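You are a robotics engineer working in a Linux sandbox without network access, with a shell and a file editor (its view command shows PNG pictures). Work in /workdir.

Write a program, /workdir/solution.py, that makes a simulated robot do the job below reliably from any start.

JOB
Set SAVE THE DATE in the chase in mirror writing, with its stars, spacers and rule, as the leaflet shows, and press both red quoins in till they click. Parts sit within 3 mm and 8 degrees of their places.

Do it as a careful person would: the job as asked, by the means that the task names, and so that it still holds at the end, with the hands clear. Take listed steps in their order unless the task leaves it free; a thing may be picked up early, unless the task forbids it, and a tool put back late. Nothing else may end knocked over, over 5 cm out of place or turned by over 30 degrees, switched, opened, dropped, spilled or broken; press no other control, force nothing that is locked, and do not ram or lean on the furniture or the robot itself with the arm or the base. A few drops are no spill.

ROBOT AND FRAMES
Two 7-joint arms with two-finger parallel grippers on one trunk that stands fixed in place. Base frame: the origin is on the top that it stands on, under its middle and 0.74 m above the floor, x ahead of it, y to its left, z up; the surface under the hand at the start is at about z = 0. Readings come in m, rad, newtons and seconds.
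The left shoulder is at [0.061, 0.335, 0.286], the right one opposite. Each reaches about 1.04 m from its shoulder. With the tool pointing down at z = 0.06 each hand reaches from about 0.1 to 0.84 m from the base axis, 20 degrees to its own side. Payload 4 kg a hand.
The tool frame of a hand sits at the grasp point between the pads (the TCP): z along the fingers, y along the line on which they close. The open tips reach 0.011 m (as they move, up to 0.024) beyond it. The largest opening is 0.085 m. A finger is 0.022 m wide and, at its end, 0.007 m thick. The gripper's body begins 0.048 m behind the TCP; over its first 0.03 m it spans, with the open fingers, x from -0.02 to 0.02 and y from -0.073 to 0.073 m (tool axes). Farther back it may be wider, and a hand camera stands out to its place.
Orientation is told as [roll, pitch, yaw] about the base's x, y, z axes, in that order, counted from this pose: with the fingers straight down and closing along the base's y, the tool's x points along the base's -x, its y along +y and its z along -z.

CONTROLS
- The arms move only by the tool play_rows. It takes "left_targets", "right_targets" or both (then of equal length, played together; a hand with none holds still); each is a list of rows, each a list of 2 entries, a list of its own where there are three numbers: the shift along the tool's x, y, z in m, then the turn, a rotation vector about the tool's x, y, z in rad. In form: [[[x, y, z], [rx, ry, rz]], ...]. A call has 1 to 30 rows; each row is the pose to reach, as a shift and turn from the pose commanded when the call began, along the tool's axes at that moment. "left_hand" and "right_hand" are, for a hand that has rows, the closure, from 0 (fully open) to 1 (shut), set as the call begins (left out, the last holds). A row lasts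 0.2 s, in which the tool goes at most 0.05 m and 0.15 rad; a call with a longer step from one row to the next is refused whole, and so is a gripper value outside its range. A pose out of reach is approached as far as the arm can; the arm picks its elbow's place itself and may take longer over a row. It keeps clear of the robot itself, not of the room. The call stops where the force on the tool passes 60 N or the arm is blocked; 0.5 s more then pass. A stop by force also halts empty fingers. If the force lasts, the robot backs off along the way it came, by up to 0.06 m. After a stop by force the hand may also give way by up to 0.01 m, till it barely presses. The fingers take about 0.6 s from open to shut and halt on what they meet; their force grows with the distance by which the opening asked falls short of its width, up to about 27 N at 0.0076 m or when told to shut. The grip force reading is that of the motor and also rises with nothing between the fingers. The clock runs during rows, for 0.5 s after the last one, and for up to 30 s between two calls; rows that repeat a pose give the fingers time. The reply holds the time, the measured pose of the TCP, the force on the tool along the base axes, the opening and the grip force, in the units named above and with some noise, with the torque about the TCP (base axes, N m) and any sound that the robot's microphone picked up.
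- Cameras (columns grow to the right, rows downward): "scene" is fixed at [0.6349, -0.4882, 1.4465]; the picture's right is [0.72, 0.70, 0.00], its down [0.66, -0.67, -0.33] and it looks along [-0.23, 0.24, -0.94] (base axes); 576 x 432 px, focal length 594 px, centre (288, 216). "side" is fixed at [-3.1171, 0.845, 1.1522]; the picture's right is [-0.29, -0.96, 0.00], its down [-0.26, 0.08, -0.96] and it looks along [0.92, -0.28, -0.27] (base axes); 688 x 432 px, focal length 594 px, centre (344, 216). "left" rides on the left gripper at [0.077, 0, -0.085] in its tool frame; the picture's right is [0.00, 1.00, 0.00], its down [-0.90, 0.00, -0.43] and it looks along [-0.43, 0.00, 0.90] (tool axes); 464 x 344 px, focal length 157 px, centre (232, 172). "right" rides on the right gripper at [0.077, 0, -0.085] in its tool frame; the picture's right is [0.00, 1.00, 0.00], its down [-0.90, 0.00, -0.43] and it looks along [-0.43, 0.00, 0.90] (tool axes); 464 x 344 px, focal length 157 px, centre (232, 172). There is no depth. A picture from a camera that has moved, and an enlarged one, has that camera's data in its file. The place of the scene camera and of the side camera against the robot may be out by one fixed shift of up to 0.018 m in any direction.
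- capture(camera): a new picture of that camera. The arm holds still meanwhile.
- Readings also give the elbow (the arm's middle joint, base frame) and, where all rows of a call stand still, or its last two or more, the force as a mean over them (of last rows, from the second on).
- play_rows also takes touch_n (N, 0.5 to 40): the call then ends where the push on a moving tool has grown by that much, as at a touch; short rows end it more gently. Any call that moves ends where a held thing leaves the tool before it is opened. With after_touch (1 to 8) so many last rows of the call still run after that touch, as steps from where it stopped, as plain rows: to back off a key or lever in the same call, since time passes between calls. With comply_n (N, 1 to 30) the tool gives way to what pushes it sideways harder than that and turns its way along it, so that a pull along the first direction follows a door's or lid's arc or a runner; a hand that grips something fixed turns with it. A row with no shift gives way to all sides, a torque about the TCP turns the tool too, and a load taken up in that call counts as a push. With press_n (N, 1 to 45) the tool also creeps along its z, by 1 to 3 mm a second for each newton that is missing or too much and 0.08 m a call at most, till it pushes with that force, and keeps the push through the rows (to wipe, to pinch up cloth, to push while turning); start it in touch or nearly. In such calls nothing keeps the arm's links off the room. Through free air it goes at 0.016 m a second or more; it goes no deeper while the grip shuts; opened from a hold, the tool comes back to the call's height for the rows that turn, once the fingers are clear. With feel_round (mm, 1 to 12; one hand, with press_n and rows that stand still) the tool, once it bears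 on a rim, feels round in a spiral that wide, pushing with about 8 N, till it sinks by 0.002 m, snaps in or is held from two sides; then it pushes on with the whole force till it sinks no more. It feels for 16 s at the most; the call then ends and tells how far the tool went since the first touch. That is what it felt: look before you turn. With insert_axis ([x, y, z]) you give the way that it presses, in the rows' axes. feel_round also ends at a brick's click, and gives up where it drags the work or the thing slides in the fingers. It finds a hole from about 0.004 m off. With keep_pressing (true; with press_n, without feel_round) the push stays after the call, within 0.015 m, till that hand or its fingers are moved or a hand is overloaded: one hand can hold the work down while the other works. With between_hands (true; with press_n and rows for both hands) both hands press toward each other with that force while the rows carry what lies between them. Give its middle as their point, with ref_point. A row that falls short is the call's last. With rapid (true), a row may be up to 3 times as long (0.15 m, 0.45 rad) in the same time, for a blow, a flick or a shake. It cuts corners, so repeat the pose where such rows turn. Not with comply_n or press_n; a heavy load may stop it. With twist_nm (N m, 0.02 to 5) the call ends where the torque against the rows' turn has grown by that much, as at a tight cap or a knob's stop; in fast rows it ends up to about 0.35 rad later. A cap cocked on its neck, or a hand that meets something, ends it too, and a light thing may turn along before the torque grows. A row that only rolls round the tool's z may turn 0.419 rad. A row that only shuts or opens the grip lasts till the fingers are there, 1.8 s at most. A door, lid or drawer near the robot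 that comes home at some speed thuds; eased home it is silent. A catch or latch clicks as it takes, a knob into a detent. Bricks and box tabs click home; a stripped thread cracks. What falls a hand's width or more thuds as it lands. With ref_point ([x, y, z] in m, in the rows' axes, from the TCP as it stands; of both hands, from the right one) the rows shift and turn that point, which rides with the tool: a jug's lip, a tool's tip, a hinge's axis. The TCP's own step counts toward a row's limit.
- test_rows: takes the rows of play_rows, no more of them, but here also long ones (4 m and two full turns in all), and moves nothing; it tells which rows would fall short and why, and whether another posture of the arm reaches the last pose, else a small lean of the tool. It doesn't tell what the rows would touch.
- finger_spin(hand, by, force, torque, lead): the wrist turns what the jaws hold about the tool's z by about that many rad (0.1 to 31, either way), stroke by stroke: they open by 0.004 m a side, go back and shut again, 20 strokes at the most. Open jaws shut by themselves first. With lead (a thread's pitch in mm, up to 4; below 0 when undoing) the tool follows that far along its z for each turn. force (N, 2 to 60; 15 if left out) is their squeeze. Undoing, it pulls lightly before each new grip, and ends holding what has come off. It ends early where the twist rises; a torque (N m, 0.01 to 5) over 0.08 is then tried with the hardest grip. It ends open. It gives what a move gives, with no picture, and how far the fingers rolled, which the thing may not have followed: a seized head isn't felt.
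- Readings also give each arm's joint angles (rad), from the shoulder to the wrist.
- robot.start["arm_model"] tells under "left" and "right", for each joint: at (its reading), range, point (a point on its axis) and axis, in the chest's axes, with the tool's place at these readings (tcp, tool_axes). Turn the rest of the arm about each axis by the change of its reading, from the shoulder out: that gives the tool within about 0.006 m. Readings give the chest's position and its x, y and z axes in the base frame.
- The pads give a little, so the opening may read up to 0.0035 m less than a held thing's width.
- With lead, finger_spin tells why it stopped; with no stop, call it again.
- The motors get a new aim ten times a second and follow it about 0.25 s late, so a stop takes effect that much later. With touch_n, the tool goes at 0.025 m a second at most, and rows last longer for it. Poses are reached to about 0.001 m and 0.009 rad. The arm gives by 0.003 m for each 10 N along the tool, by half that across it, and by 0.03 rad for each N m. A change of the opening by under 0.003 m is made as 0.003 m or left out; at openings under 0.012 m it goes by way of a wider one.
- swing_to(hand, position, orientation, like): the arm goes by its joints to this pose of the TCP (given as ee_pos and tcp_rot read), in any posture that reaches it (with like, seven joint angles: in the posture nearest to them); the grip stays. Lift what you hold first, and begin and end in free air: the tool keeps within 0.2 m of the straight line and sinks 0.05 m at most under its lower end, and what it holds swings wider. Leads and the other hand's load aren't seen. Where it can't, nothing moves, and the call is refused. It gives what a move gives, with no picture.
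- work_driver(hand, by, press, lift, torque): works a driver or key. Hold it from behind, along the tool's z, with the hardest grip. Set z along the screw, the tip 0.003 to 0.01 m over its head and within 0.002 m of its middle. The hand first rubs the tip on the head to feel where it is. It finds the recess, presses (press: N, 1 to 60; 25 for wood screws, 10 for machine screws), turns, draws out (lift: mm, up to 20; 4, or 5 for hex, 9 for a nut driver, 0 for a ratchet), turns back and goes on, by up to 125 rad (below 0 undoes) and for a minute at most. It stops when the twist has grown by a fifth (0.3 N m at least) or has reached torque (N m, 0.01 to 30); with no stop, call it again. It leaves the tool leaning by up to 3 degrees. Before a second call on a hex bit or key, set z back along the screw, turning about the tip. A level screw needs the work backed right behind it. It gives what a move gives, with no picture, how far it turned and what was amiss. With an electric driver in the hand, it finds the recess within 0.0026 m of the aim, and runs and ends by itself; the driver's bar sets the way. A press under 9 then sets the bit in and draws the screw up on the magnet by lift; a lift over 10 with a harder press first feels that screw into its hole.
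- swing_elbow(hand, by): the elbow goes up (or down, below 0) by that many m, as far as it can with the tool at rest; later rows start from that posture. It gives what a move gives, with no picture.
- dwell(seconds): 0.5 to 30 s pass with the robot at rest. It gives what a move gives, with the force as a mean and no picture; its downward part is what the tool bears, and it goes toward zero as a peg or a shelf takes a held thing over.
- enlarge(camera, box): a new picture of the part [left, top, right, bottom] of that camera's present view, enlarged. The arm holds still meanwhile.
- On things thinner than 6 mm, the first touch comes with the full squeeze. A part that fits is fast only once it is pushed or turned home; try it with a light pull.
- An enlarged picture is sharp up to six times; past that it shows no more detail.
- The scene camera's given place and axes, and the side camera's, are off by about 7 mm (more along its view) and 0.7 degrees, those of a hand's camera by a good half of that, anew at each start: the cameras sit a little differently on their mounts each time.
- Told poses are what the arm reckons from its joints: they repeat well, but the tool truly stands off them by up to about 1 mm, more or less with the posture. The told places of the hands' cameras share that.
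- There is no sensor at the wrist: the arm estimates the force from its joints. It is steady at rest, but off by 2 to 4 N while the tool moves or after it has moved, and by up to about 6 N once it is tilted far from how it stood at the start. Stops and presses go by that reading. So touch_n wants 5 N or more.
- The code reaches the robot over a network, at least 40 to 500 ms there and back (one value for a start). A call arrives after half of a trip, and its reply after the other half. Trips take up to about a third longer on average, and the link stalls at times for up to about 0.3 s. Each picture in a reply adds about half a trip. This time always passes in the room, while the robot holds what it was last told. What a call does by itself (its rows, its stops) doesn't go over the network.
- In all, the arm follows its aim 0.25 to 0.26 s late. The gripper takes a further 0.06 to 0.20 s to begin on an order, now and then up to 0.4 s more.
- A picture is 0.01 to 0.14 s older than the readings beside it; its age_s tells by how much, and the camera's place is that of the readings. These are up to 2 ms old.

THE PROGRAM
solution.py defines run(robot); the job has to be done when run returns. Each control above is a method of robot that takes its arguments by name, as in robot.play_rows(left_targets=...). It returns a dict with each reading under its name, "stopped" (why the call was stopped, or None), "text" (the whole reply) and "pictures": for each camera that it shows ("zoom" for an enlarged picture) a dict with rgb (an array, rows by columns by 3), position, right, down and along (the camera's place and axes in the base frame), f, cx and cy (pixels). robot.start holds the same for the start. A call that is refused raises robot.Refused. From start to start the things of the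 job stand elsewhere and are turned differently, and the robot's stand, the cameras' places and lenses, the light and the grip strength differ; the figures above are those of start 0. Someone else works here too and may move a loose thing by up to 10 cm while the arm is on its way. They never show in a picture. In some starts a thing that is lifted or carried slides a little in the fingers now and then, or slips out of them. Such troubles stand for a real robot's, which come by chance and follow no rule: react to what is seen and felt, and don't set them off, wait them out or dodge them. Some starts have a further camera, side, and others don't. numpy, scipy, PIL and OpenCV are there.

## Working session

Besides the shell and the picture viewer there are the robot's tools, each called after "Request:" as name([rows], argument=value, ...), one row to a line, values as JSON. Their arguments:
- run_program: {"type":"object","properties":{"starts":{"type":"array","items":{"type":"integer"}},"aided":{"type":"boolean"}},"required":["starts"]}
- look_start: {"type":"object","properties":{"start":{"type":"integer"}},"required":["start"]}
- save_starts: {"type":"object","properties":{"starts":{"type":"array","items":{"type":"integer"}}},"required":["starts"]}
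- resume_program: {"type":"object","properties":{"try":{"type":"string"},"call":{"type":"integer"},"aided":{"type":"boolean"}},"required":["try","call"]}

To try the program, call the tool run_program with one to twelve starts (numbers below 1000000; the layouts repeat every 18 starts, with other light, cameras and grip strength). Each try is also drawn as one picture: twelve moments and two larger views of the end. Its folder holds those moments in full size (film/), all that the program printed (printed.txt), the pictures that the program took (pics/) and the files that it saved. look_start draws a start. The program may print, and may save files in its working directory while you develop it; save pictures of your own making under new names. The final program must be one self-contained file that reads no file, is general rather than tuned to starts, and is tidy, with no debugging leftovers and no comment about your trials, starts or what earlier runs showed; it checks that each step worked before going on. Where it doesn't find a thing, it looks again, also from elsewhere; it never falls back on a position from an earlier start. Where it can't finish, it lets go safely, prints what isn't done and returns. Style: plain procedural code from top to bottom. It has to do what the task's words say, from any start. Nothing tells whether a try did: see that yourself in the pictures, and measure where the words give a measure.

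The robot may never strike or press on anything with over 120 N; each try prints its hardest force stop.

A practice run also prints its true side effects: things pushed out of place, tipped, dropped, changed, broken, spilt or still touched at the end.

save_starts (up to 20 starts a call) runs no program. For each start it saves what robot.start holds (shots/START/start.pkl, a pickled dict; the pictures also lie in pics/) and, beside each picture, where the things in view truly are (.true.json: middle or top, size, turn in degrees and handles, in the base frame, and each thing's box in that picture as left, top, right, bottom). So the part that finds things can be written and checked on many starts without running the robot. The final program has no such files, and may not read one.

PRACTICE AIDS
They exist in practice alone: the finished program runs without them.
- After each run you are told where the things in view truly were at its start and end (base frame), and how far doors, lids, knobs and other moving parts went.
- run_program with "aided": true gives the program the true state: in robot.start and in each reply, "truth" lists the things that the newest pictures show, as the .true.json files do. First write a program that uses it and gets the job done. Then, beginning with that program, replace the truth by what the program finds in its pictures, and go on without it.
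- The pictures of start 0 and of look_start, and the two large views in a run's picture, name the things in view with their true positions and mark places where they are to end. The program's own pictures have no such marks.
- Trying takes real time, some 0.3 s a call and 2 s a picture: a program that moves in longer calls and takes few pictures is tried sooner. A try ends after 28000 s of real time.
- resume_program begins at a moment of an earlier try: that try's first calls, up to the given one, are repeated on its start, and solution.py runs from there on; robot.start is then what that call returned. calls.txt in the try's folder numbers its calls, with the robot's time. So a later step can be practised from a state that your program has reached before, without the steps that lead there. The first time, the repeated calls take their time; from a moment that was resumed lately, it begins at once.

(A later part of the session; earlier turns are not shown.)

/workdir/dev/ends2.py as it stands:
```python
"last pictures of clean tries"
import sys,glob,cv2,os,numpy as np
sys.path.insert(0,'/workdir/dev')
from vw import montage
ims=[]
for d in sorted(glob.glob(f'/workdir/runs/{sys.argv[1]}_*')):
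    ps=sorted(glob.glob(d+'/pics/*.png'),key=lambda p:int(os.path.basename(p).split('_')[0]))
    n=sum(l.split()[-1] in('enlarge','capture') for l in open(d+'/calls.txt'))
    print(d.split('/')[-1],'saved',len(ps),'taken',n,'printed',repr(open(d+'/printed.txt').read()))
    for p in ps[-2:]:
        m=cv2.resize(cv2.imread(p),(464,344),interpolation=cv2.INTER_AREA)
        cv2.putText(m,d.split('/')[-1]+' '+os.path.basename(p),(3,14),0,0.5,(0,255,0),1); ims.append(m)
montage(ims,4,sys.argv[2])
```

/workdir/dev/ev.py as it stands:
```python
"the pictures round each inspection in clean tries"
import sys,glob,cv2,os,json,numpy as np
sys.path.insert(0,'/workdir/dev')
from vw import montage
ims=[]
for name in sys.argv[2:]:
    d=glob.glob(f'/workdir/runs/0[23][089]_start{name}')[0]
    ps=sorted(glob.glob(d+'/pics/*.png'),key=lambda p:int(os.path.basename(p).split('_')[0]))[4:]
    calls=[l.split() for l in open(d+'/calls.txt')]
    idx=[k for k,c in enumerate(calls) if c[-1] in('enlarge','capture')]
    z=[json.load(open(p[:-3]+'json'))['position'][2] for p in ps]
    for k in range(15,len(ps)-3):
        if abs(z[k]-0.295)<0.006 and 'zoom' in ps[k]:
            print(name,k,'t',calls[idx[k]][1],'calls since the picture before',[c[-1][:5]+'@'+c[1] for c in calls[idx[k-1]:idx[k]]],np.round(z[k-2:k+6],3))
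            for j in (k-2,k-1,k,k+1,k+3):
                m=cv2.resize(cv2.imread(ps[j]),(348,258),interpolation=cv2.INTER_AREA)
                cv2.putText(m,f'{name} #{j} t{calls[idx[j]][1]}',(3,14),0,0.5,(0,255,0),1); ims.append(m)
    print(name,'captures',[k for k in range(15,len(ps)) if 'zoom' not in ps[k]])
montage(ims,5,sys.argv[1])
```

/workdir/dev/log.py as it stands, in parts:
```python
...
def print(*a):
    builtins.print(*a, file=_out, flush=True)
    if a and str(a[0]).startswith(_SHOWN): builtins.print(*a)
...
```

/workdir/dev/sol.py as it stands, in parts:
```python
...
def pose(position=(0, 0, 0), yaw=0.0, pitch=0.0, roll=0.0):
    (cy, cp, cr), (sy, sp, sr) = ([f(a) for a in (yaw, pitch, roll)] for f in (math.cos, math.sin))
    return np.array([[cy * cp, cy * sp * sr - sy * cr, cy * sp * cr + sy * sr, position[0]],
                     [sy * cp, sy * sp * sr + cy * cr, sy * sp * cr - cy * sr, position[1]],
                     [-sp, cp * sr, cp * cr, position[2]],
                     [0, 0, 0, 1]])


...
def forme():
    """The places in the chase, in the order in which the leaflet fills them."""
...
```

View /workdir/v/e032.png

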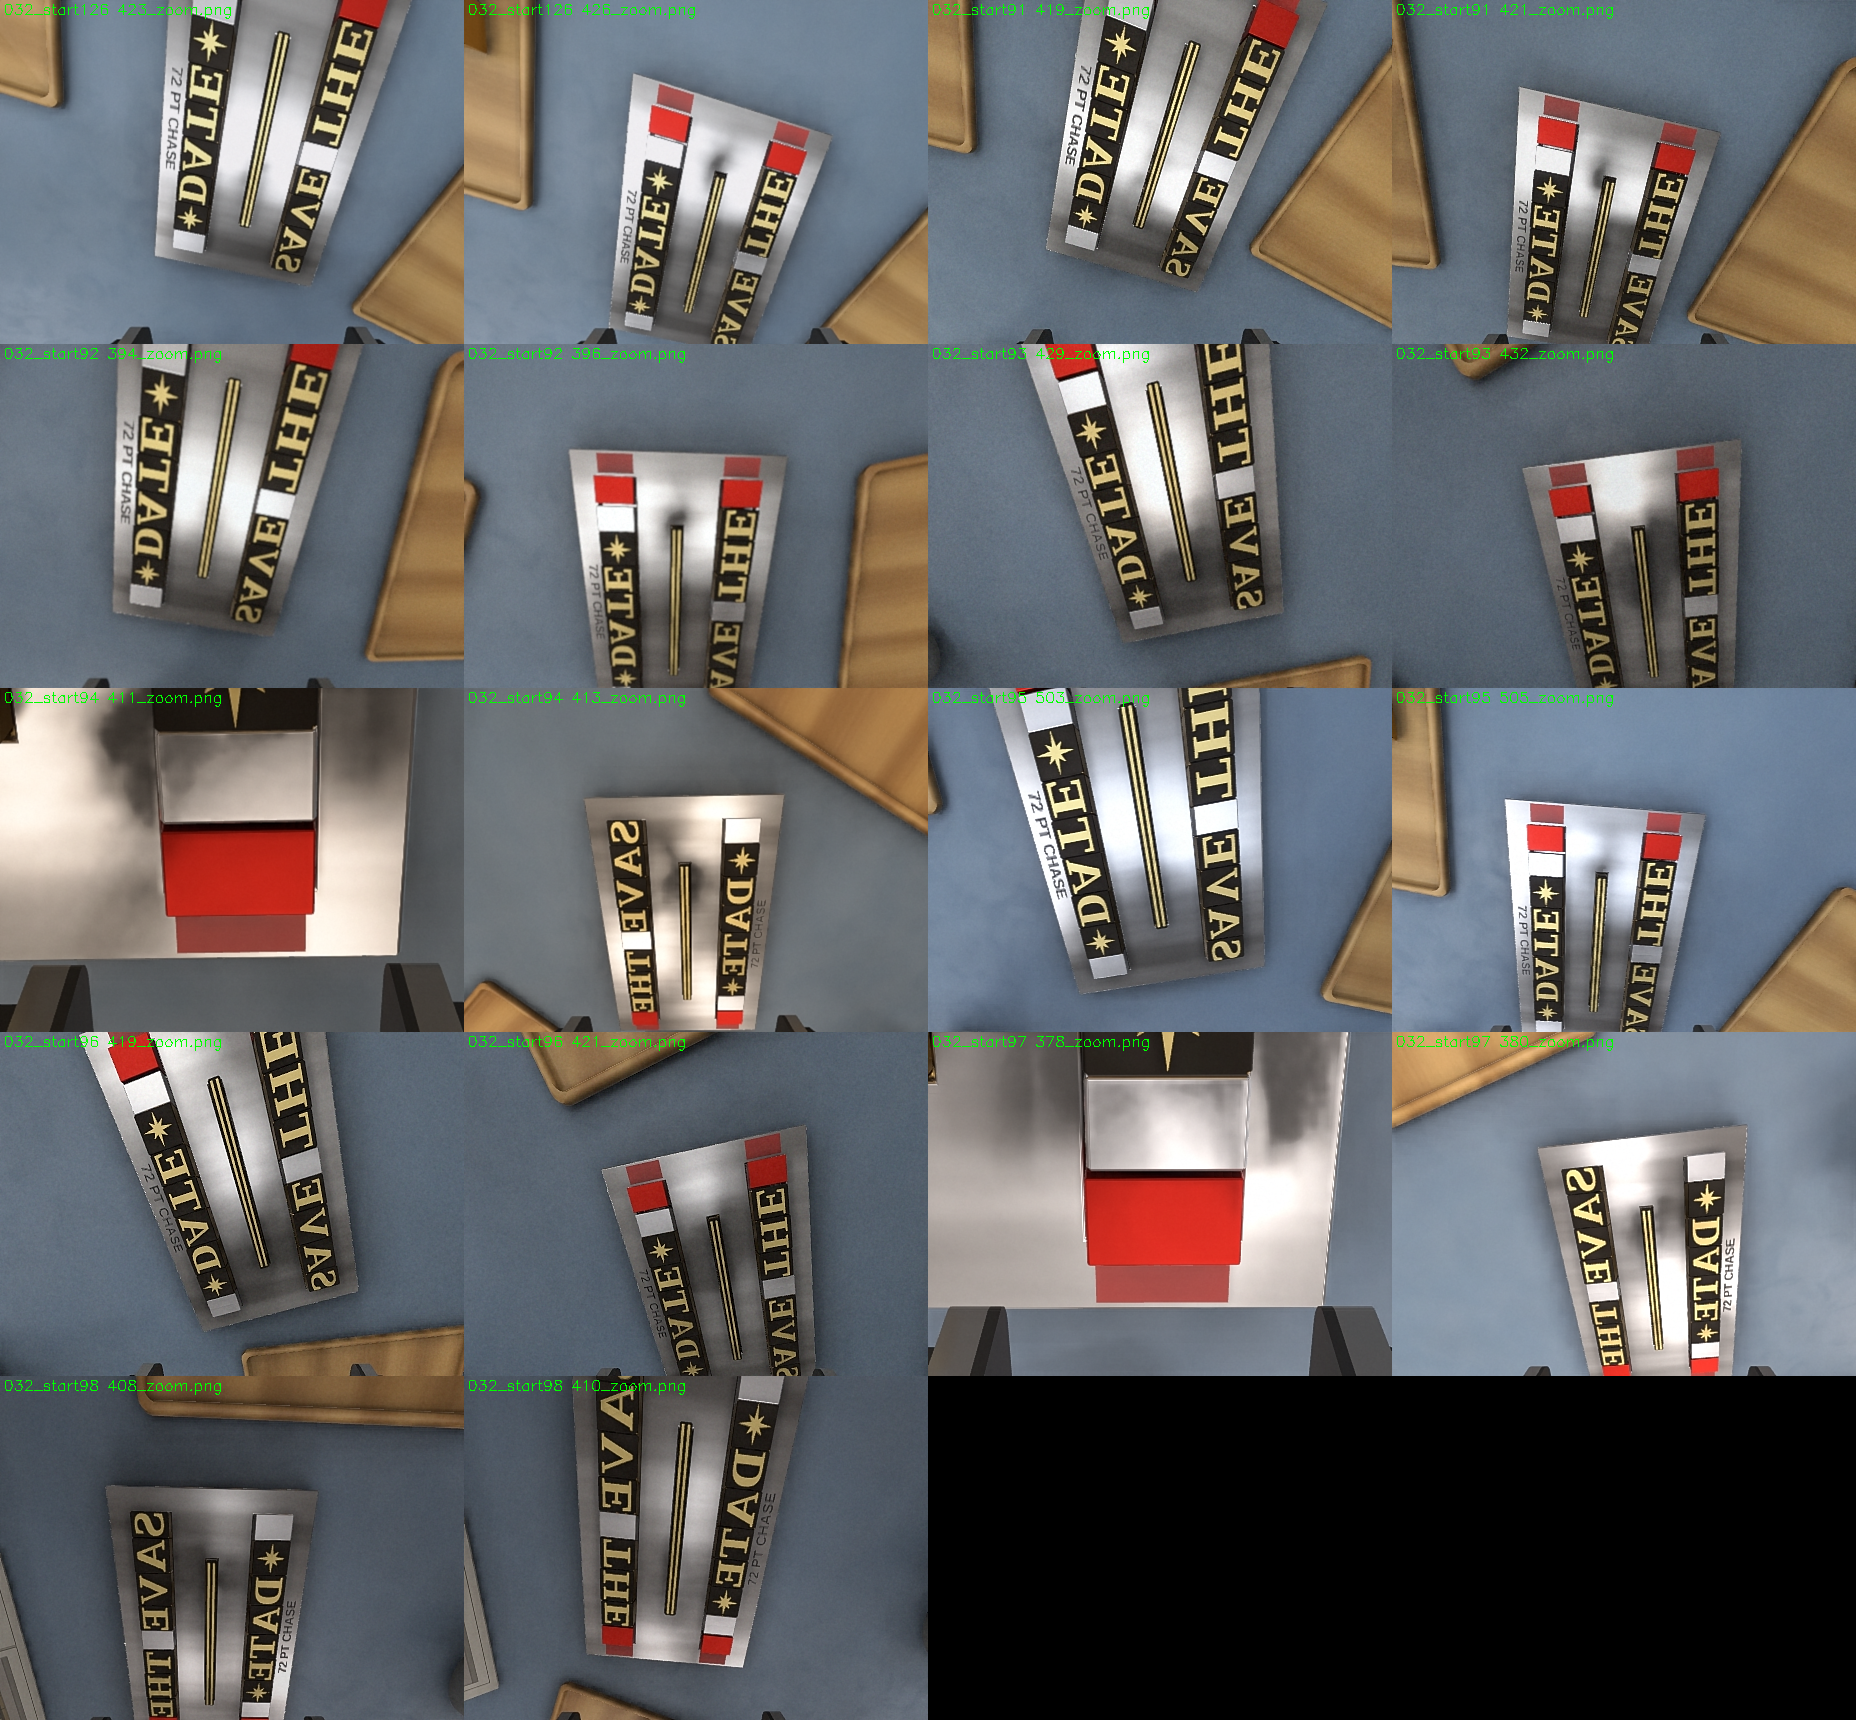

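Request:
run_program(starts=[135,100,101,102,103,104,105,106,107])

```text
start 135: the program ran to its end; ended at 854 s after 415 calls; force stops 0; side effects: none; picture: runs/033_start135/film.png
truly, at the start (base frame, m): type chase middle [0.273, -0.028, 0.009], turned 81.0 degrees; letter s block middle [0.267, -0.295, 0.017], turned -70.0 degrees; letter a block middle [0.319, 0.279, 0.017], turned -84.0 degrees; letter v block middle [0.449, 0.218, 0.017], turned -94.0 degrees; letter e block middle [0.451, 0.276, 0.017], turned -90.0 degrees; spacer block middle [0.185, -0.264, 0.015], turned -60.0 degrees; letter t block middle [0.288, -0.349, 0.017], turned -75.0 degrees; letter h block middle [0.308, -0.403, 0.017], turned -69.0 degrees; letter e block middle [0.349, -0.326, 0.017], turned -70.0 degrees; spacer block middle [0.383, 0.22, 0.015], turned -93.0 degrees; star block middle [0.386, 0.336, 0.017], turned -87.0 degrees; letter d block middle [0.308, -0.217, 0.017], turned -78.0 degrees; letter a block middle [0.385, 0.278, 0.017], turned -97.0 degrees; letter t block middle [0.246, -0.427, 0.017], turned -63.0 degrees; letter e block middle [0.316, 0.163, 0.017], turned -98.0 degrees; star block middle [0.246, -0.241, 0.017], turned -61.0 degrees
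truly, at the end (base frame, m): type chase middle [0.273, -0.027, 0.009], turned 81.0 degrees; letter s block middle [0.244, 0.06, 0.02], turned 81.0 degrees; letter a block middle [0.318, -0.016, 0.02], turned 81.0 degrees; letter v block middle [0.237, 0.018, 0.02], turned 81.0 degrees; letter e block middle [0.234, -0.003, 0.02], turned 81.0 degrees; spacer block middle [0.305, -0.097, 0.018], turned -99.0 degrees; letter t block middle [0.229, -0.039, 0.02], turned 81.0 degrees; letter h block middle [0.225, -0.061, 0.02], turned 81.0 degrees; letter e block middle [0.222, -0.082, 0.02], turned 81.0 degrees; spacer block middle [0.327, 0.047, 0.018], turned -99.0 degrees; star block middle [0.324, 0.028, 0.02], turned 81.0 degrees; letter d block middle [0.32, 0.006, 0.02], turned 81.0 degrees; letter a block middle [0.241, 0.041, 0.02], turned 81.0 degrees; letter t block middle [0.314, -0.037, 0.02], turned 81.0 degrees; letter e block middle [0.31, -0.057, 0.02], turned 81.0 degrees; star block middle [0.308, -0.078, 0.02], turned 81.0 degrees

start 100: the program ran to its end; ended at 764 s after 418 calls; force stops 0; side effects: none; picture: runs/033_start100/film.png
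truly, at the start (base frame, m): type chase middle [0.332, -0.022, 0.009], turned -89.0 degrees; letter s block middle [0.304, -0.324, 0.017], turned -65.0 degrees; letter a block middle [0.318, 0.332, 0.017], turned -106.0 degrees; letter v block middle [0.416, 0.226, 0.017], turned -116.0 degrees; letter e block middle [0.439, 0.279, 0.017], turned -113.0 degrees; spacer block middle [0.219, -0.3, 0.015], turned -55.0 degrees; letter t block middle [0.329, -0.376, 0.017], turned -70.0 degrees; letter h block middle [0.354, -0.428, 0.017], turned -64.0 degrees; letter e block middle [0.388, -0.347, 0.017], turned -65.0 degrees; spacer block middle [0.356, 0.253, 0.015], turned -115.0 degrees; star block middle [0.402, 0.359, 0.017], turned -109.0 degrees; letter d block middle [0.338, -0.243, 0.017], turned -73.0 degrees; letter a block middle [0.379, 0.306, 0.017], turned -119.0 degrees; letter t block middle [0.295, -0.457, 0.017], turned -58.0 degrees; letter e block middle [0.272, 0.226, 0.017], turned -120.0 degrees; star block middle [0.279, -0.271, 0.017], turned -56.0 degrees
truly, at the end (base frame, m): type chase middle [0.332, -0.022, 0.009], turned -89.0 degrees; letter s block middle [0.376, -0.103, 0.02], turned -89.0 degrees; letter a block middle [0.375, -0.084, 0.02], turned -89.0 degrees; letter v block middle [0.375, -0.061, 0.02], turned -89.0 degrees; letter e block middle [0.375, -0.039, 0.02], turned -89.0 degrees; spacer block middle [0.289, 0.042, 0.018], turned -89.0 degrees; letter t block middle [0.374, -0.003, 0.02], turned -89.0 degrees; letter h block middle [0.374, 0.019, 0.02], turned -89.0 degrees; letter e block middle [0.374, 0.041, 0.02], turned -89.0 degrees; spacer block middle [0.374, -0.022, 0.018], turned -89.0 degrees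; star block middle [0.291, -0.085, 0.02], turned -89.0 degrees; letter d block middle [0.291, -0.063, 0.02], turned -89.0 degrees; letter a block middle [0.291, -0.041, 0.02], turned -89.0 degrees; letter t block middle [0.29, -0.019, 0.02], turned -89.0 degrees; letter e block middle [0.29, 0.001, 0.02], turned -89.0 degrees; star block middle [0.29, 0.022, 0.02], turned -89.0 degrees

start 101: the program ran to its end; ended at 682 s after 399 calls; force stops 0; side effects: none; picture: runs/033_start101/film.png
truly, at the start (base frame, m): type chase middle [0.377, -0.039, 0.009], turned -78.0 degrees; letter s block middle [0.326, -0.297, 0.017], turned -75.0 degrees; letter a block middle [0.33, 0.299, 0.017], turned -92.0 degrees; letter v block middle [0.451, 0.222, 0.017], turned -101.0 degrees; letter e block middle [0.46, 0.279, 0.017], turned -98.0 degrees; spacer block middle [0.248, -0.258, 0.015], turned -66.0 degrees; letter t block middle [0.341, -0.353, 0.017], turned -81.0 degrees; letter h block middle [0.356, -0.409, 0.017], turned -74.0 degrees; letter e block middle [0.405, -0.336, 0.017], turned -76.0 degrees; spacer block middle [0.386, 0.232, 0.015], turned -100.0 degrees; star block middle [0.404, 0.347, 0.017], turned -94.0 degrees; letter d block middle [0.375, -0.224, 0.017], turned -84.0 degrees; letter a block middle [0.395, 0.289, 0.017], turned -105.0 degrees; letter t block middle [0.293, -0.426, 0.017], turned -69.0 degrees; letter e block middle [0.312, 0.185, 0.017], turned -105.0 degrees; star block middle [0.311, -0.241, 0.017], turned -67.0 degrees
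truly, at the end (base frame, m): type chase middle [0.377, -0.039, 0.009], turned -78.0 degrees; letter s block middle [0.435, -0.111, 0.02], turned -78.0 degrees; letter a block middle [0.43, -0.092, 0.02], turned -78.0 degrees; letter v block middle [0.426, -0.069, 0.02], turned -78.0 degrees; letter e block middle [0.331, -0.025, 0.02], turned -78.0 degrees; spacer block middle [0.322, 0.014, 0.018], turned -78.0 degrees; letter t block middle [0.414, -0.013, 0.02], turned -78.0 degrees; letter h block middle [0.409, 0.009, 0.02], turned -78.0 degrees; letter e block middle [0.405, 0.03, 0.02], turned -78.0 degrees; spacer block middle [0.353, -0.128, 0.018], turned -78.0 degrees; star block middle [0.349, -0.109, 0.02], turned -78.0 degrees; letter d block middle [0.344, -0.088, 0.02], turned -78.0 degrees; letter a block middle [0.34, -0.066, 0.02], turned -78.0 degrees; letter t block middle [0.335, -0.045, 0.02], turned -78.0 degrees; letter e block middle [0.421, -0.048, 0.02], turned -78.0 degrees; star block middle [0.326, -0.005, 0.02], turned -78.0 degrees

start 102: the program ran to its end; ended at 548 s after 350 calls; force stops 0; side effects: none; picture: runs/033_start102/film.png
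truly, at the start (base frame, m): type chase middle [0.328, 0.023, 0.009], turned -97.0 degrees; letter s block middle [0.275, -0.23, 0.017], turned -78.0 degrees; letter a block middle [0.216, 0.342, 0.017], turned -72.0 degrees; letter v block middle [0.356, 0.31, 0.017], turned -82.0 degrees; letter e block middle [0.345, 0.367, 0.017], turned -78.0 degrees; spacer block middle [0.198, -0.187, 0.015], turned -69.0 degrees; letter t block middle [0.287, -0.287, 0.017], turned -84.0 degrees; letter h block middle [0.3, -0.343, 0.017], turned -77.0 degrees; letter e block middle [0.352, -0.273, 0.017], turned -79.0 degrees; spacer block middle [0.291, 0.298, 0.015], turned -80.0 degrees; star block middle [0.269, 0.412, 0.017], turned -74.0 degrees; letter d block middle [0.327, -0.159, 0.017], turned -86.0 degrees; letter a block middle [0.28, 0.355, 0.017], turned -85.0 degrees; letter t block middle [0.235, -0.357, 0.017], turned -71.0 degrees; letter e block middle [0.238, 0.228, 0.017], turned -85.0 degrees; star block middle [0.263, -0.173, 0.017], turned -69.0 degrees
truly, at the end (base frame, m): type chase middle [0.328, 0.023, 0.009], turned -97.0 degrees; letter s block middle [0.36, -0.063, 0.02], turned -97.0 degrees; letter a block middle [0.363, -0.044, 0.02], turned -97.0 degrees; letter v block middle [0.365, -0.021, 0.02], turned -97.0 degrees; letter e block middle [0.368, 0.0, 0.02], turned -97.0 degrees; spacer block middle [0.369, 0.018, 0.018], turned -97.0 degrees; letter t block middle [0.371, 0.036, 0.02], turned -97.0 degrees; letter h block middle [0.374, 0.058, 0.02], turned -97.0 degrees; letter e block middle [0.377, 0.08, 0.02], turned -97.0 degrees; spacer block middle [0.277, -0.053, 0.018], turned 83.0 degrees; star block middle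 [0.291, 0.072, 0.02], turned -97.0 degrees; letter d block middle [0.281, -0.012, 0.02], turned -97.0 degrees; letter a block middle [0.284, 0.009, 0.02], turned -97.0 degrees; letter t block middle [0.287, 0.031, 0.02], turned -97.0 degrees; letter e block middle [0.289, 0.051, 0.02], turned -97.0 degrees; star block middle [0.279, -0.034, 0.02], turned -97.0 degrees

start 103: the program ran to its end; ended at 603 s after 340 calls; force stops 0; side effects: none; picture: runs/033_start103/film.png
truly, at the start (base frame, m): type chase middle [0.319, -0.039, 0.009], turned -106.0 degrees; letter s block middle [0.336, -0.308, 0.017], turned -98.0 degrees; letter a block middle [0.235, 0.315, 0.017], turned -92.0 degrees; letter v block middle [0.356, 0.235, 0.017], turned -102.0 degrees; letter e block middle [0.365, 0.293, 0.017], turned -99.0 degrees; spacer block middle [0.279, -0.242, 0.015], turned -89.0 degrees; letter t block middle [0.328, -0.366, 0.017], turned -104.0 degrees; letter h block middle [0.319, -0.423, 0.017], turned -98.0 degrees; letter e block middle [0.393, -0.375, 0.017], turned -99.0 degrees; spacer block middle [0.29, 0.246, 0.015], turned -101.0 degrees; star block middle [0.31, 0.361, 0.017], turned -95.0 degrees; letter d block middle [0.409, -0.26, 0.017], turned -107.0 degrees; letter a block middle [0.3, 0.304, 0.017], turned -105.0 degrees; letter t block middle [0.254, -0.414, 0.017], turned -92.0 degrees; letter e block middle [0.216, 0.2, 0.017], turned -106.0 degrees; star block middle [0.344, -0.251, 0.017], turned -90.0 degrees
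truly, at the end (base frame, m): type chase middle [0.319, -0.039, 0.009], turned -106.0 degrees; letter s block middle [0.338, -0.129, 0.02], turned -106.0 degrees; letter a block middle [0.274, -0.045, 0.02], turned -106.0 degrees; letter v block middle [0.348, -0.088, 0.02], turned -106.0 degrees; letter e block middle [0.354, -0.067, 0.02], turned -106.0 degrees; spacer block middle [0.256, -0.106, 0.018], turned -106.0 degrees; letter t block middle [0.364, -0.032, 0.02], turned -106.0 degrees; letter h block middle [0.37, -0.011, 0.02], turned -105.0 degrees; letter e block middle [0.376, 0.01, 0.02], turned -105.0 degrees; spacer block middle [0.359, -0.05, 0.018], turned 74.0 degrees; star block middle [0.291, 0.016, 0.02], turned -106.0 degrees; letter d block middle [0.268, -0.066, 0.02], turned -106.0 degrees; letter a block middle [0.342, -0.11, 0.02], turned -106.0 degrees; letter t block middle [0.279, -0.024, 0.02], turned -106.0 degrees; letter e block middle [0.285, -0.005, 0.02], turned -106.0 degrees; star block middle [0.261, -0.087, 0.02], turned -106.0 degrees

start 104: the program ran to its end; ended at 619 s after 371 calls; force stops 0; side effects: none; picture: runs/033_start104/film.png
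truly, at the start (base frame, m): type chase middle [0.242, 0.181, 0.009], turned -5.0 degrees; letter s block middle [0.32, -0.111, 0.017], turned -104.0 degrees; letter a block middle [0.285, 0.487, 0.017], turned -94.0 degrees; letter v block middle [0.404, 0.404, 0.017], turned -104.0 degrees; letter e block middle [0.415, 0.461, 0.017], turned -100.0 degrees; spacer block middle [0.269, -0.039, 0.015], turned -95.0 degrees; letter t block middle [0.306, -0.167, 0.017], turned -110.0 degrees; letter h block middle [0.293, -0.223, 0.017], turned -103.0 degrees; letter e block middle [0.37, -0.183, 0.017], turned -105.0 degrees; spacer block middle [0.339, 0.417, 0.015], turned -102.0 degrees; star block middle [0.361, 0.531, 0.017], turned -96.0 degrees; letter d block middle [0.398, -0.07, 0.017], turned -112.0 degrees; letter a block middle [0.35, 0.474, 0.017], turned -107.0 degrees; letter t block middle [0.229, -0.208, 0.017], turned -97.0 degrees; letter e block middle [0.263, 0.373, 0.017], turned -107.0 degrees; star block middle [0.334, -0.054, 0.017], turned -95.0 degrees
truly, at the end (base frame, m): type chase middle [0.242, 0.181, 0.009], turned -5.0 degrees; letter s block middle [0.327, 0.215, 0.02], turned -5.0 degrees; letter a block middle [0.308, 0.217, 0.02], turned -5.0 degrees; letter v block middle [0.285, 0.219, 0.02], turned -5.0 degrees; letter e block middle [0.184, 0.229, 0.02], turned -5.0 degrees; spacer block middle [0.246, 0.223, 0.018], turned 175.0 degrees; letter t block middle [0.228, 0.224, 0.02], turned -5.0 degrees; letter h block middle [0.205, 0.227, 0.02], turned -5.0 degrees; letter e block middle [0.264, 0.221, 0.02], turned -5.0 degrees; spacer block middle [0.319, 0.132, 0.018], turned 175.0 degrees; star block middle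 [0.193, 0.143, 0.02], turned -5.0 degrees; letter d block middle [0.278, 0.136, 0.02], turned -5.0 degrees; letter a block middle [0.256, 0.138, 0.02], turned -5.0 degrees; letter t block middle [0.235, 0.14, 0.02], turned -5.0 degrees; letter e block middle [0.214, 0.142, 0.02], turned -5.0 degrees; star block middle [0.3, 0.134, 0.02], turned -5.0 degrees

start 105: the program ran to its end; ended at 612 s after 350 calls; force stops 0; side effects: none; picture: runs/033_start105/film.png
truly, at the start (base frame, m): type chase middle [0.216, 0.05, 0.009], turned -20.0 degrees; letter s block middle [0.36, -0.214, 0.017], turned -91.0 degrees; letter a block middle [0.26, 0.383, 0.017], turned -64.0 degrees; letter v block middle [0.403, 0.37, 0.017], turned -74.0 degrees; letter e block middle [0.385, 0.425, 0.017], turned -70.0 degrees; spacer block middle [0.296, -0.155, 0.015], turned -82.0 degrees; letter t block middle [0.359, -0.272, 0.017], turned -97.0 degrees; letter h block middle [0.358, -0.33, 0.017], turned -91.0 degrees; letter e block middle [0.425, -0.274, 0.017], turned -92.0 degrees; spacer block middle [0.341, 0.349, 0.015], turned -73.0 degrees; star block middle [0.304, 0.459, 0.017], turned -67.0 degrees; letter d block middle [0.428, -0.158, 0.017], turned -100.0 degrees; letter a block middle [0.322, 0.404, 0.017], turned -77.0 degrees; letter t block middle [0.292, -0.329, 0.017], turned -85.0 degrees; letter e block middle [0.297, 0.273, 0.017], turned -78.0 degrees; star block middle [0.362, -0.156, 0.017], turned -83.0 degrees
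truly, at the end (base frame, m): type chase middle [0.216, 0.05, 0.009], turned -20.0 degrees; letter s block middle [0.307, 0.061, 0.02], turned -20.0 degrees; letter a block middle [0.219, 0.004, 0.02], turned -20.0 degrees; letter v block middle [0.268, 0.076, 0.02], turned -20.0 degrees; letter e block middle [0.247, 0.083, 0.02], turned -20.0 degrees; spacer block middle [0.278, -0.018, 0.018], turned 160.0 degrees; letter t block middle [0.213, 0.095, 0.02], turned -20.0 degrees; letter h block middle [0.192, 0.103, 0.02], turned -20.0 degrees; letter e block middle [0.172, 0.111, 0.02], turned -20.0 degrees; spacer block middle [0.231, 0.09, 0.018], turned -20.0 degrees; star block middle [0.16, 0.026, 0.02], turned -20.0 degrees; letter d block middle [0.24, -0.003, 0.02], turned -20.0 degrees; letter a block middle [0.289, 0.068, 0.02], turned -20.0 degrees; letter t block middle [0.198, 0.011, 0.02], turned -20.0 degrees; letter e block middle [0.179, 0.018, 0.02], turned -20.0 degrees; star block middle [0.26, -0.011, 0.02], turned -20.0 degrees

start 106: the program ran to its end; ended at 659 s after 368 calls; force stops 0; side effects: none; picture: runs/033_start106/film.png
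truly, at the start (base frame, m): type chase middle [0.294, -0.024, 0.009], turned -1.0 degrees; letter s block middle [0.304, -0.306, 0.017], turned -72.0 degrees; letter a block middle [0.275, 0.308, 0.017], turned -86.0 degrees; letter v block middle [0.404, 0.244, 0.017], turned -95.0 degrees; letter e block middle [0.407, 0.301, 0.017], turned -92.0 degrees; spacer block middle [0.223, -0.271, 0.015], turned -63.0 degrees; letter t block middle [0.322, -0.361, 0.017], turned -78.0 degrees; letter h block middle [0.34, -0.416, 0.017], turned -71.0 degrees; letter e block middle [0.385, -0.34, 0.017], turned -73.0 degrees; spacer block middle [0.338, 0.247, 0.015], turned -94.0 degrees; star block middle [0.344, 0.363, 0.017], turned -88.0 degrees; letter d block middle [0.348, -0.23, 0.017], turned -80.0 degrees; letter a block middle [0.341, 0.305, 0.017], turned -99.0 degrees; letter t block middle [0.277, -0.436, 0.017], turned -65.0 degrees; letter e block middle [0.269, 0.192, 0.017], turned -99.0 degrees; star block middle [0.285, -0.251, 0.017], turned -63.0 degrees
truly, at the end (base frame, m): type chase middle [0.294, -0.024, 0.009], turned -1.0 degrees; letter s block middle [0.376, 0.017, 0.02], turned -1.0 degrees; letter a block middle [0.312, -0.066, 0.02], turned -1.0 degrees; letter v block middle [0.334, 0.018, 0.02], turned -1.0 degrees; letter e block middle [0.313, 0.018, 0.02], turned -1.0 degrees; spacer block middle [0.229, -0.065, 0.018], turned -1.0 degrees; letter t block middle [0.276, 0.019, 0.02], turned -1.0 degrees; letter h block middle [0.254, 0.019, 0.02], turned -1.0 degrees; letter e block middle [0.232, 0.019, 0.02], turned -1.0 degrees; spacer block middle [0.295, 0.018, 0.018], turned -1.0 degrees; star block middle [0.249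, -0.065, 0.02], turned -1.0 degrees; letter d block middle [0.334, -0.067, 0.02], turned -1.0 degrees; letter a block middle [0.357, 0.017, 0.02], turned -1.0 degrees; letter t block middle [0.29, -0.066, 0.02], turned -1.0 degrees; letter e block middle [0.27, -0.065, 0.02], turned -1.0 degrees; star block middle [0.356, -0.067, 0.02], turned -1.0 degrees

start 107: the program ran to its end; ended at 530 s after 342 calls; force stops 0; side effects: none; picture: runs/033_start107/film.png
truly, at the start (base frame, m): type chase middle [0.361, -0.03, 0.009], turned -101.0 degrees; letter s block middle [0.351, -0.308, 0.017], turned -102.0 degrees; letter a block middle [0.239, 0.301, 0.017], turned -85.0 degrees; letter v block middle [0.368, 0.238, 0.017], turned -95.0 degrees; letter e block middle [0.371, 0.296, 0.017], turned -91.0 degrees; spacer block middle [0.297, -0.238, 0.015], turned -92.0 degrees; letter t block middle [0.339, -0.365, 0.017], turned -108.0 degrees; letter h block middle [0.327, -0.422, 0.017], turned -101.0 degrees; letter e block middle [0.404, -0.378, 0.017], turned -102.0 degrees; spacer block middle [0.302, 0.241, 0.015], turned -94.0 degrees; star block middle [0.307, 0.356, 0.017], turned -88.0 degrees; letter d block middle [0.427, -0.265, 0.017], turned -110.0 degrees; letter a block middle [0.305, 0.299, 0.017], turned -98.0 degrees; letter t block middle [0.263, -0.409, 0.017], turned -95.0 degrees; letter e block middle [0.234, 0.185, 0.017], turned -99.0 degrees; star block middle [0.362, -0.252, 0.017], turned -93.0 degrees
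truly, at the end (base frame, m): type chase middle [0.361, -0.03, 0.009], turned -101.0 degrees; letter s block middle [0.386, -0.118, 0.02], turned -101.0 degrees; letter a block middle [0.316, -0.04, 0.02], turned -101.0 degrees; letter v block middle [0.394, -0.077, 0.02], turned -101.0 degrees; letter e block middle [0.398, -0.056, 0.02], turned -101.0 degrees; spacer block middle [0.303, -0.102, 0.018], turned -101.0 degrees; letter t block middle [0.406, -0.02, 0.02], turned -101.0 degrees; letter h block middle [0.41, 0.001, 0.02], turned -101.0 degrees; letter e block middle [0.414, 0.023, 0.02], turned -101.0 degrees; spacer block middle [0.402, -0.038, 0.018], turned -101.0 degrees; star block middle [0.329, 0.022, 0.02], turned -101.0 degrees; letter d block middle [0.312, -0.062, 0.02], turned -101.0 degrees; letter a block middle [0.39, -0.1, 0.02], turned -101.0 degrees; letter t block middle [0.32, -0.019, 0.02], turned -101.0 degrees; letter e block middle [0.324, 0.001, 0.02], turned -101.0 degrees; star block middle [0.308, -0.083, 0.02], turned -101.0 degrees
```

```bash
cd /workdir && python3 dev/ends2.py 033 v/e033.png && cat > dev/truth2.py <<'EOF'
import sys; sys.path.insert(0,'dev')
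from sol import *
K="S A V E spacer T H E spacer star D A T E star".split()
def check(name,chase,xy):
    c=pose((chase[0]/1e3,chase[1]/1e3,0),np.radians(chase[2])); P=forme(); pts=np.array(xy.split(),float).reshape(-1,2)/1e3
    best=[min((math.dist((c@p.pose)[:2,3],q),k) for k,p in enumerate(P) if p.kind==kind) for kind,q in zip(K,pts)]
    print(name,'worst %.1f mm'%(1e3*max(b[0] for b in best)),'distinct',len({b[1] for b in best}),end=' | ')
check(91,(327,-40,-169),"254 -96 301 -2 295 -89 342 6 239 -14 352 -78 374 -74 396 -70 382 14 363 10 279 -5 273 -93 322 2 317 -85 258 -10")
check(92,(274,22,-173),"198 -29 250 61 240 -24 261 -21 279 -19 297 -17 319 -14 341 -12 187 54 313 69 228 59 217 -28 271 65 291 67 206 56")
check(93,(303,65,-90),"345 -17 261 46 345 25 345 47 345 65 345 83 345 105 345 127 261 -17 261 110 261 24 345 2 261 68 261 88 261 3")
check(94,(311,-33,-55),"392 -76 381 -60 368 -41 263 -38 240 -5 335 6 322 24 309 42 346 -9 313 -108 300 -90 287 -72 275 -54 356 -24 251 -21")
check(95,(269,174,-169),"197 118 243 212 239 125 260 130 277 133 295 137 317 141 338 145 181 200 305 224 222 208 216 121 265 217 285 220 200 204")
check(96,(352,82,-89),"396 1 311 63 395 43 395 65 312 0 394 101 394 123 393 145 395 82 309 126 311 41 395 20 310 85 310 105 311 19")
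check(97,(234,15,-105),"253 -76 189 8 264 -35 270 -14 171 -53 279 21 285 42 291 63 274 3 205 69 183 -13 258 -57 195 29 199 49 177 -34")
check(98,(284,2,-82),"337 -73 245 -22 331 -31 328 -10 325 8 322 26 320 48 316 70 254 -85 252 -66 248 -44 334 -54 242 -1 239 19 236 40")
check(126,(281,-154,-132),"257 -243 270 -229 286 -212 266 -109 293 -78 324 -169 339 -152 354 -136 195 -187 280 -93 223 -156 238 -140 252 -124 300 -196 208 -172")
check(135,(273,-27,81),"244 60 318 -16 237 18 234 -3 305 -97 229 -39 225 -61 222 -82 327 47 324 28 320 6 241 41 314 -37 310 -57 308 -78")
check(100,(332,-22,-89),"376 -103 375 -84 375 -61 375 -39 289 42 374 -3 374 19 374 41 374 -22 291 -85 291 -63 291 -41 290 -19 290 1 290 22")
check(101,(377,-39,-78),"435 -111 430 -92 426 -69 331 -25 322 14 414 -13 409 9 405 30 353 -128 349 -109 344 -88 340 -66 335 -45 421 -48 326 -5")
check(102,(328,23,-97),"360 -63 363 -44 365 -21 368 0 369 18 371 36 374 58 377 80 277 -53 291 72 281 -12 284 9 287 31 289 51 279 -34")
check(103,(319,-39,-106),"338 -129 274 -45 348 -88 354 -67 256 -106 364 -32 370 -11 376 10 359 -50 291 16 268 -66 342 -110 279 -24 285 -5 261 -87")
check(104,(242,181,-5),"327 215 308 217 285 219 184 229 246 223 228 224 205 227 264 221 319 132 193 143 278 136 256 138 235 140 214 142 300 134")
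check(105,(216,50,-20),"307 61 219 4 268 76 247 83 278 -18 213 95 192 103 172 111 231 90 160 26 240 -3 289 68 198 11 179 18 260 -11")
check(106,(294,-24,-1),"376 17 312 -66 334 18 313 18 229 -65 276 19 254 19 232 19 295 18 249 -65 334 -67 357 17 290 -66 270 -65 356 -67")
check(107,(361,-30,-101),"386 -118 316 -40 394 -77 398 -56 303 -102 406 -20 410 1 414 23 402 -38 329 22 312 -62 390 -100 320 -19 324 1 308 -83")
EOF
python3 dev/truth2.py; echo; sed -i 's|runs/0\[23\]\[089\]_start|runs/03[23]_start|' dev/ev.py && python3 dev/ev.py v/ev3.png 91 92 93 94 95 96 97 98 126 135 100 101 102 103 104 105 106 107 | cut -c1-330
```

```text
033_start100 saved 114 taken 110 printed ''
033_start101 saved 109 taken 105 printed ''
033_start102 saved 97 taken 93 printed ''
033_start103 saved 96 taken 92 printed ''
033_start104 saved 98 taken 94 printed ''
033_start105 saved 97 taken 93 printed ''
033_start106 saved 105 taken 101 printed ''
033_start107 saved 96 taken 92 printed ''
033_start135 saved 108 taken 104 printed ''
91 worst 1.5 mm distinct 15 | 92 worst 1.4 mm distinct 15 | 93 worst 0.5 mm distinct 15 | 94 worst 0.8 mm distinct 15 | 95 worst 1.5 mm distinct 15 | 96 worst 1.1 mm distinct 15 | 97 worst 1.3 mm distinct 15 | 98 worst 1.2 mm distinct 15 | 126 worst 0.7 mm distinct 15 | 135 worst 1.1 mm distinct 15 | 100 worst 1.1 mm distinct 15 | 101 worst 1.2 mm distinct 15 | 102 worst 1.0 mm distinct 15 | 103 worst 1.3 mm distinct 15 | 104 worst 1.3 mm distinct 15 | 105 worst 0.9 mm distinct 15 | 106 worst 1.0 mm distinct 15 | 107 worst 1.2 mm distinct 15 | 
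91 16 t 77.5 calls since the picture before ['enlar@73.2', 'play_@74.9', 'play_@76.0', 'play_@77.4'] [0.275 0.167 0.295 0.204 0.204 0.205 0.205 0.166]
91 62 t 345.3 calls since the picture before ['enlar@335.7', 'play_@338.4', 'play_@339.6', 'play_@341.1', 'play_@342.7', 'play_@343.7', 'play_@345.2'] [0.171 0.167 0.295 0.204 0.204 0.205 0.204 0.167]
91 captures []
92 captures []
93 36 t 225.4 calls since the picture before ['enlar@213.9', 'play_@216.7', 'play_@218.2', 'play_@219.6', 'play_@221.1', 'play_@222.7', 'play_@223.8', 'play_@225.2'] [0.171 0.165 0.295 0.204 0.205 0.204 0.203 0.166]
93 46 t 278.9 calls since the picture before ['enlar@268.9', 'play_@271.7', 'play_@272.9', 'play_@274.5', 'play_@276.2', 'play_@277.2', 'play_@278.7'] [0.171 0.165 0.294 0.205 0.204 0.205 0.204 0.167]
93 captures []
94 48 t 278.3 calls since the picture before ['enlar@273.9', 'play_@275.6', 'play_@276.6', 'play_@278.2'] [0.17  0.167 0.295 0.204 0.205 0.205 0.204 0.167]
94 captures []
95 20 t 121.6 calls since the picture before ['enlar@109.4', 'play_@112.4', 'play_@113.8', 'play_@115.2', 'play_@117.3', 'play_@119.0', 'play_@120.0', 'play_@121.5'] [0.171 0.168 0.295 0.204 0.205 0.204 0.205 0.204]
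95 29 t 181.7 calls since the picture before ['enlar@146.8', 'play_@154.2', 'play_@155.3', 'play_@156.9', 'play_@159.2', 'play_@160.4', 'play_@162.7', 'play_@163.7', 'play_@166.7', 'play_@167.8', 'play_@169.4', 'play_@174.8', 'play_@176.0', 'play_@177.2', 'play_@179.1', 'play_@180.1', 'play_@181.6'] [0.204 0.204 0.295 0.204 0.20
95 34 t 250.2 calls since the picture before ['enlar@192.0', 'play_@201.0', 'swing@203.9', 'play_@206.4', 'swing@209.5', 'play_@211.7', 'play_@212.8', 'play_@214.4', 'play_@216.7', 'play_@218.1', 'play_@220.6', 'play_@221.6', 'play_@226.5', 'play_@228.7', 'swing@230.9', 'swing@234.1', 'play_@235.7', 'play_@241.3', 'play_@242.7',
95 43 t 321.8 calls since the picture before ['enlar@312.2', 'play_@315.0', 'play_@316.2', 'play_@317.4', 'play_@319.1', 'play_@320.1', 'play_@321.6'] [0.17  0.166 0.295 0.204 0.204 0.204 0.204 0.167]
95 captures []
96 40 t 263.6 calls since the picture before ['enlar@251.8', 'play_@255.1', 'play_@256.7', 'play_@258.5', 'play_@260.3', 'play_@261.6', 'play_@263.3'] [0.171 0.167 0.295 0.204 0.203 0.204 0.205 0.166]
96 62 t 396.4 calls since the picture before ['enlar@384.6', 'play_@387.9', 'play_@389.7', 'play_@391.3', 'play_@393.1', 'play_@394.4', 'play_@396.1'] [0.172 0.167 0.295 0.204 0.204 0.204 0.206 0.165]
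96 captures []
97 captures []
98 captures []
126 captures []
135 68 t 563.7 calls since the picture before ['enlar@557.7', 'play_@559.9', 'play_@561.2', 'play_@563.3'] [0.164 0.167 0.295 0.204 0.206 0.204 0.206 0.295]
135 73 t 617.2 calls since the picture before ['enlar@576.9', 'play_@587.3', 'play_@588.6', 'play_@590.5', 'play_@593.0', 'play_@594.5', 'play_@597.0', 'play_@598.3', 'play_@600.0', 'play_@601.2', 'play_@602.9', 'play_@608.4', 'play_@610.1', 'play_@611.6', 'play_@613.7', 'play_@615.1', 'play_@616.8'] [0.204 0.206 0.295 0.205 0.2
135 captures []
100 20 t 125.3 calls since the picture before ['enlar@110.6', 'play_@113.7', 'play_@115.2', 'play_@116.8', 'play_@120.4', 'play_@122.3', 'play_@123.5', 'play_@125.0'] [0.171 0.167 0.294 0.204 0.205 0.204 0.204 0.294]
100 25 t 180.0 calls since the picture before ['enlar@136.6', 'play_@146.7', 'play_@147.9', 'play_@149.7', 'play_@152.0', 'play_@153.3', 'play_@155.7', 'play_@156.8', 'play_@160.7', 'swing@163.3', 'play_@165.1', 'play_@170.4', 'play_@171.7', 'play_@173.0', 'play_@175.2', 'swing@178.0', 'play_@179.8'] [0.204 0.204 0.294 0.204 0.2
100 95 t 660.8 calls since the picture before ['enlar@656.0', 'play_@657.9', 'play_@659.0', 'play_@660.5'] [0.169 0.167 0.296 0.205 0.204 0.206 0.204 0.166]
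100 captures []
101 16 t 84.6 calls since the picture before ['enlar@74.2', 'play_@77.2', 'play_@78.7', 'play_@80.2', 'play_@81.9', 'play_@83.0', 'play_@84.4'] [0.274 0.167 0.295 0.204 0.204 0.204 0.205 0.166]
101 62 t 376.1 calls since the picture before ['enlar@366.3', 'play_@369.3', 'play_@370.6', 'play_@371.8', 'play_@373.5', 'play_@374.5', 'play_@376.0'] [0.17  0.167 0.295 0.204 0.206 0.204 0.204 0.166]
101 captures []
102 captures []
103 captures []
104 captures []
105 captures []
106 52 t 322.0 calls since the picture before ['enlar@317.3', 'play_@319.2', 'play_@320.3', 'play_@321.8'] [0.171 0.167 0.295 0.203 0.205 0.204 0.204 0.165]
106 captures [95]
107 captures []
```

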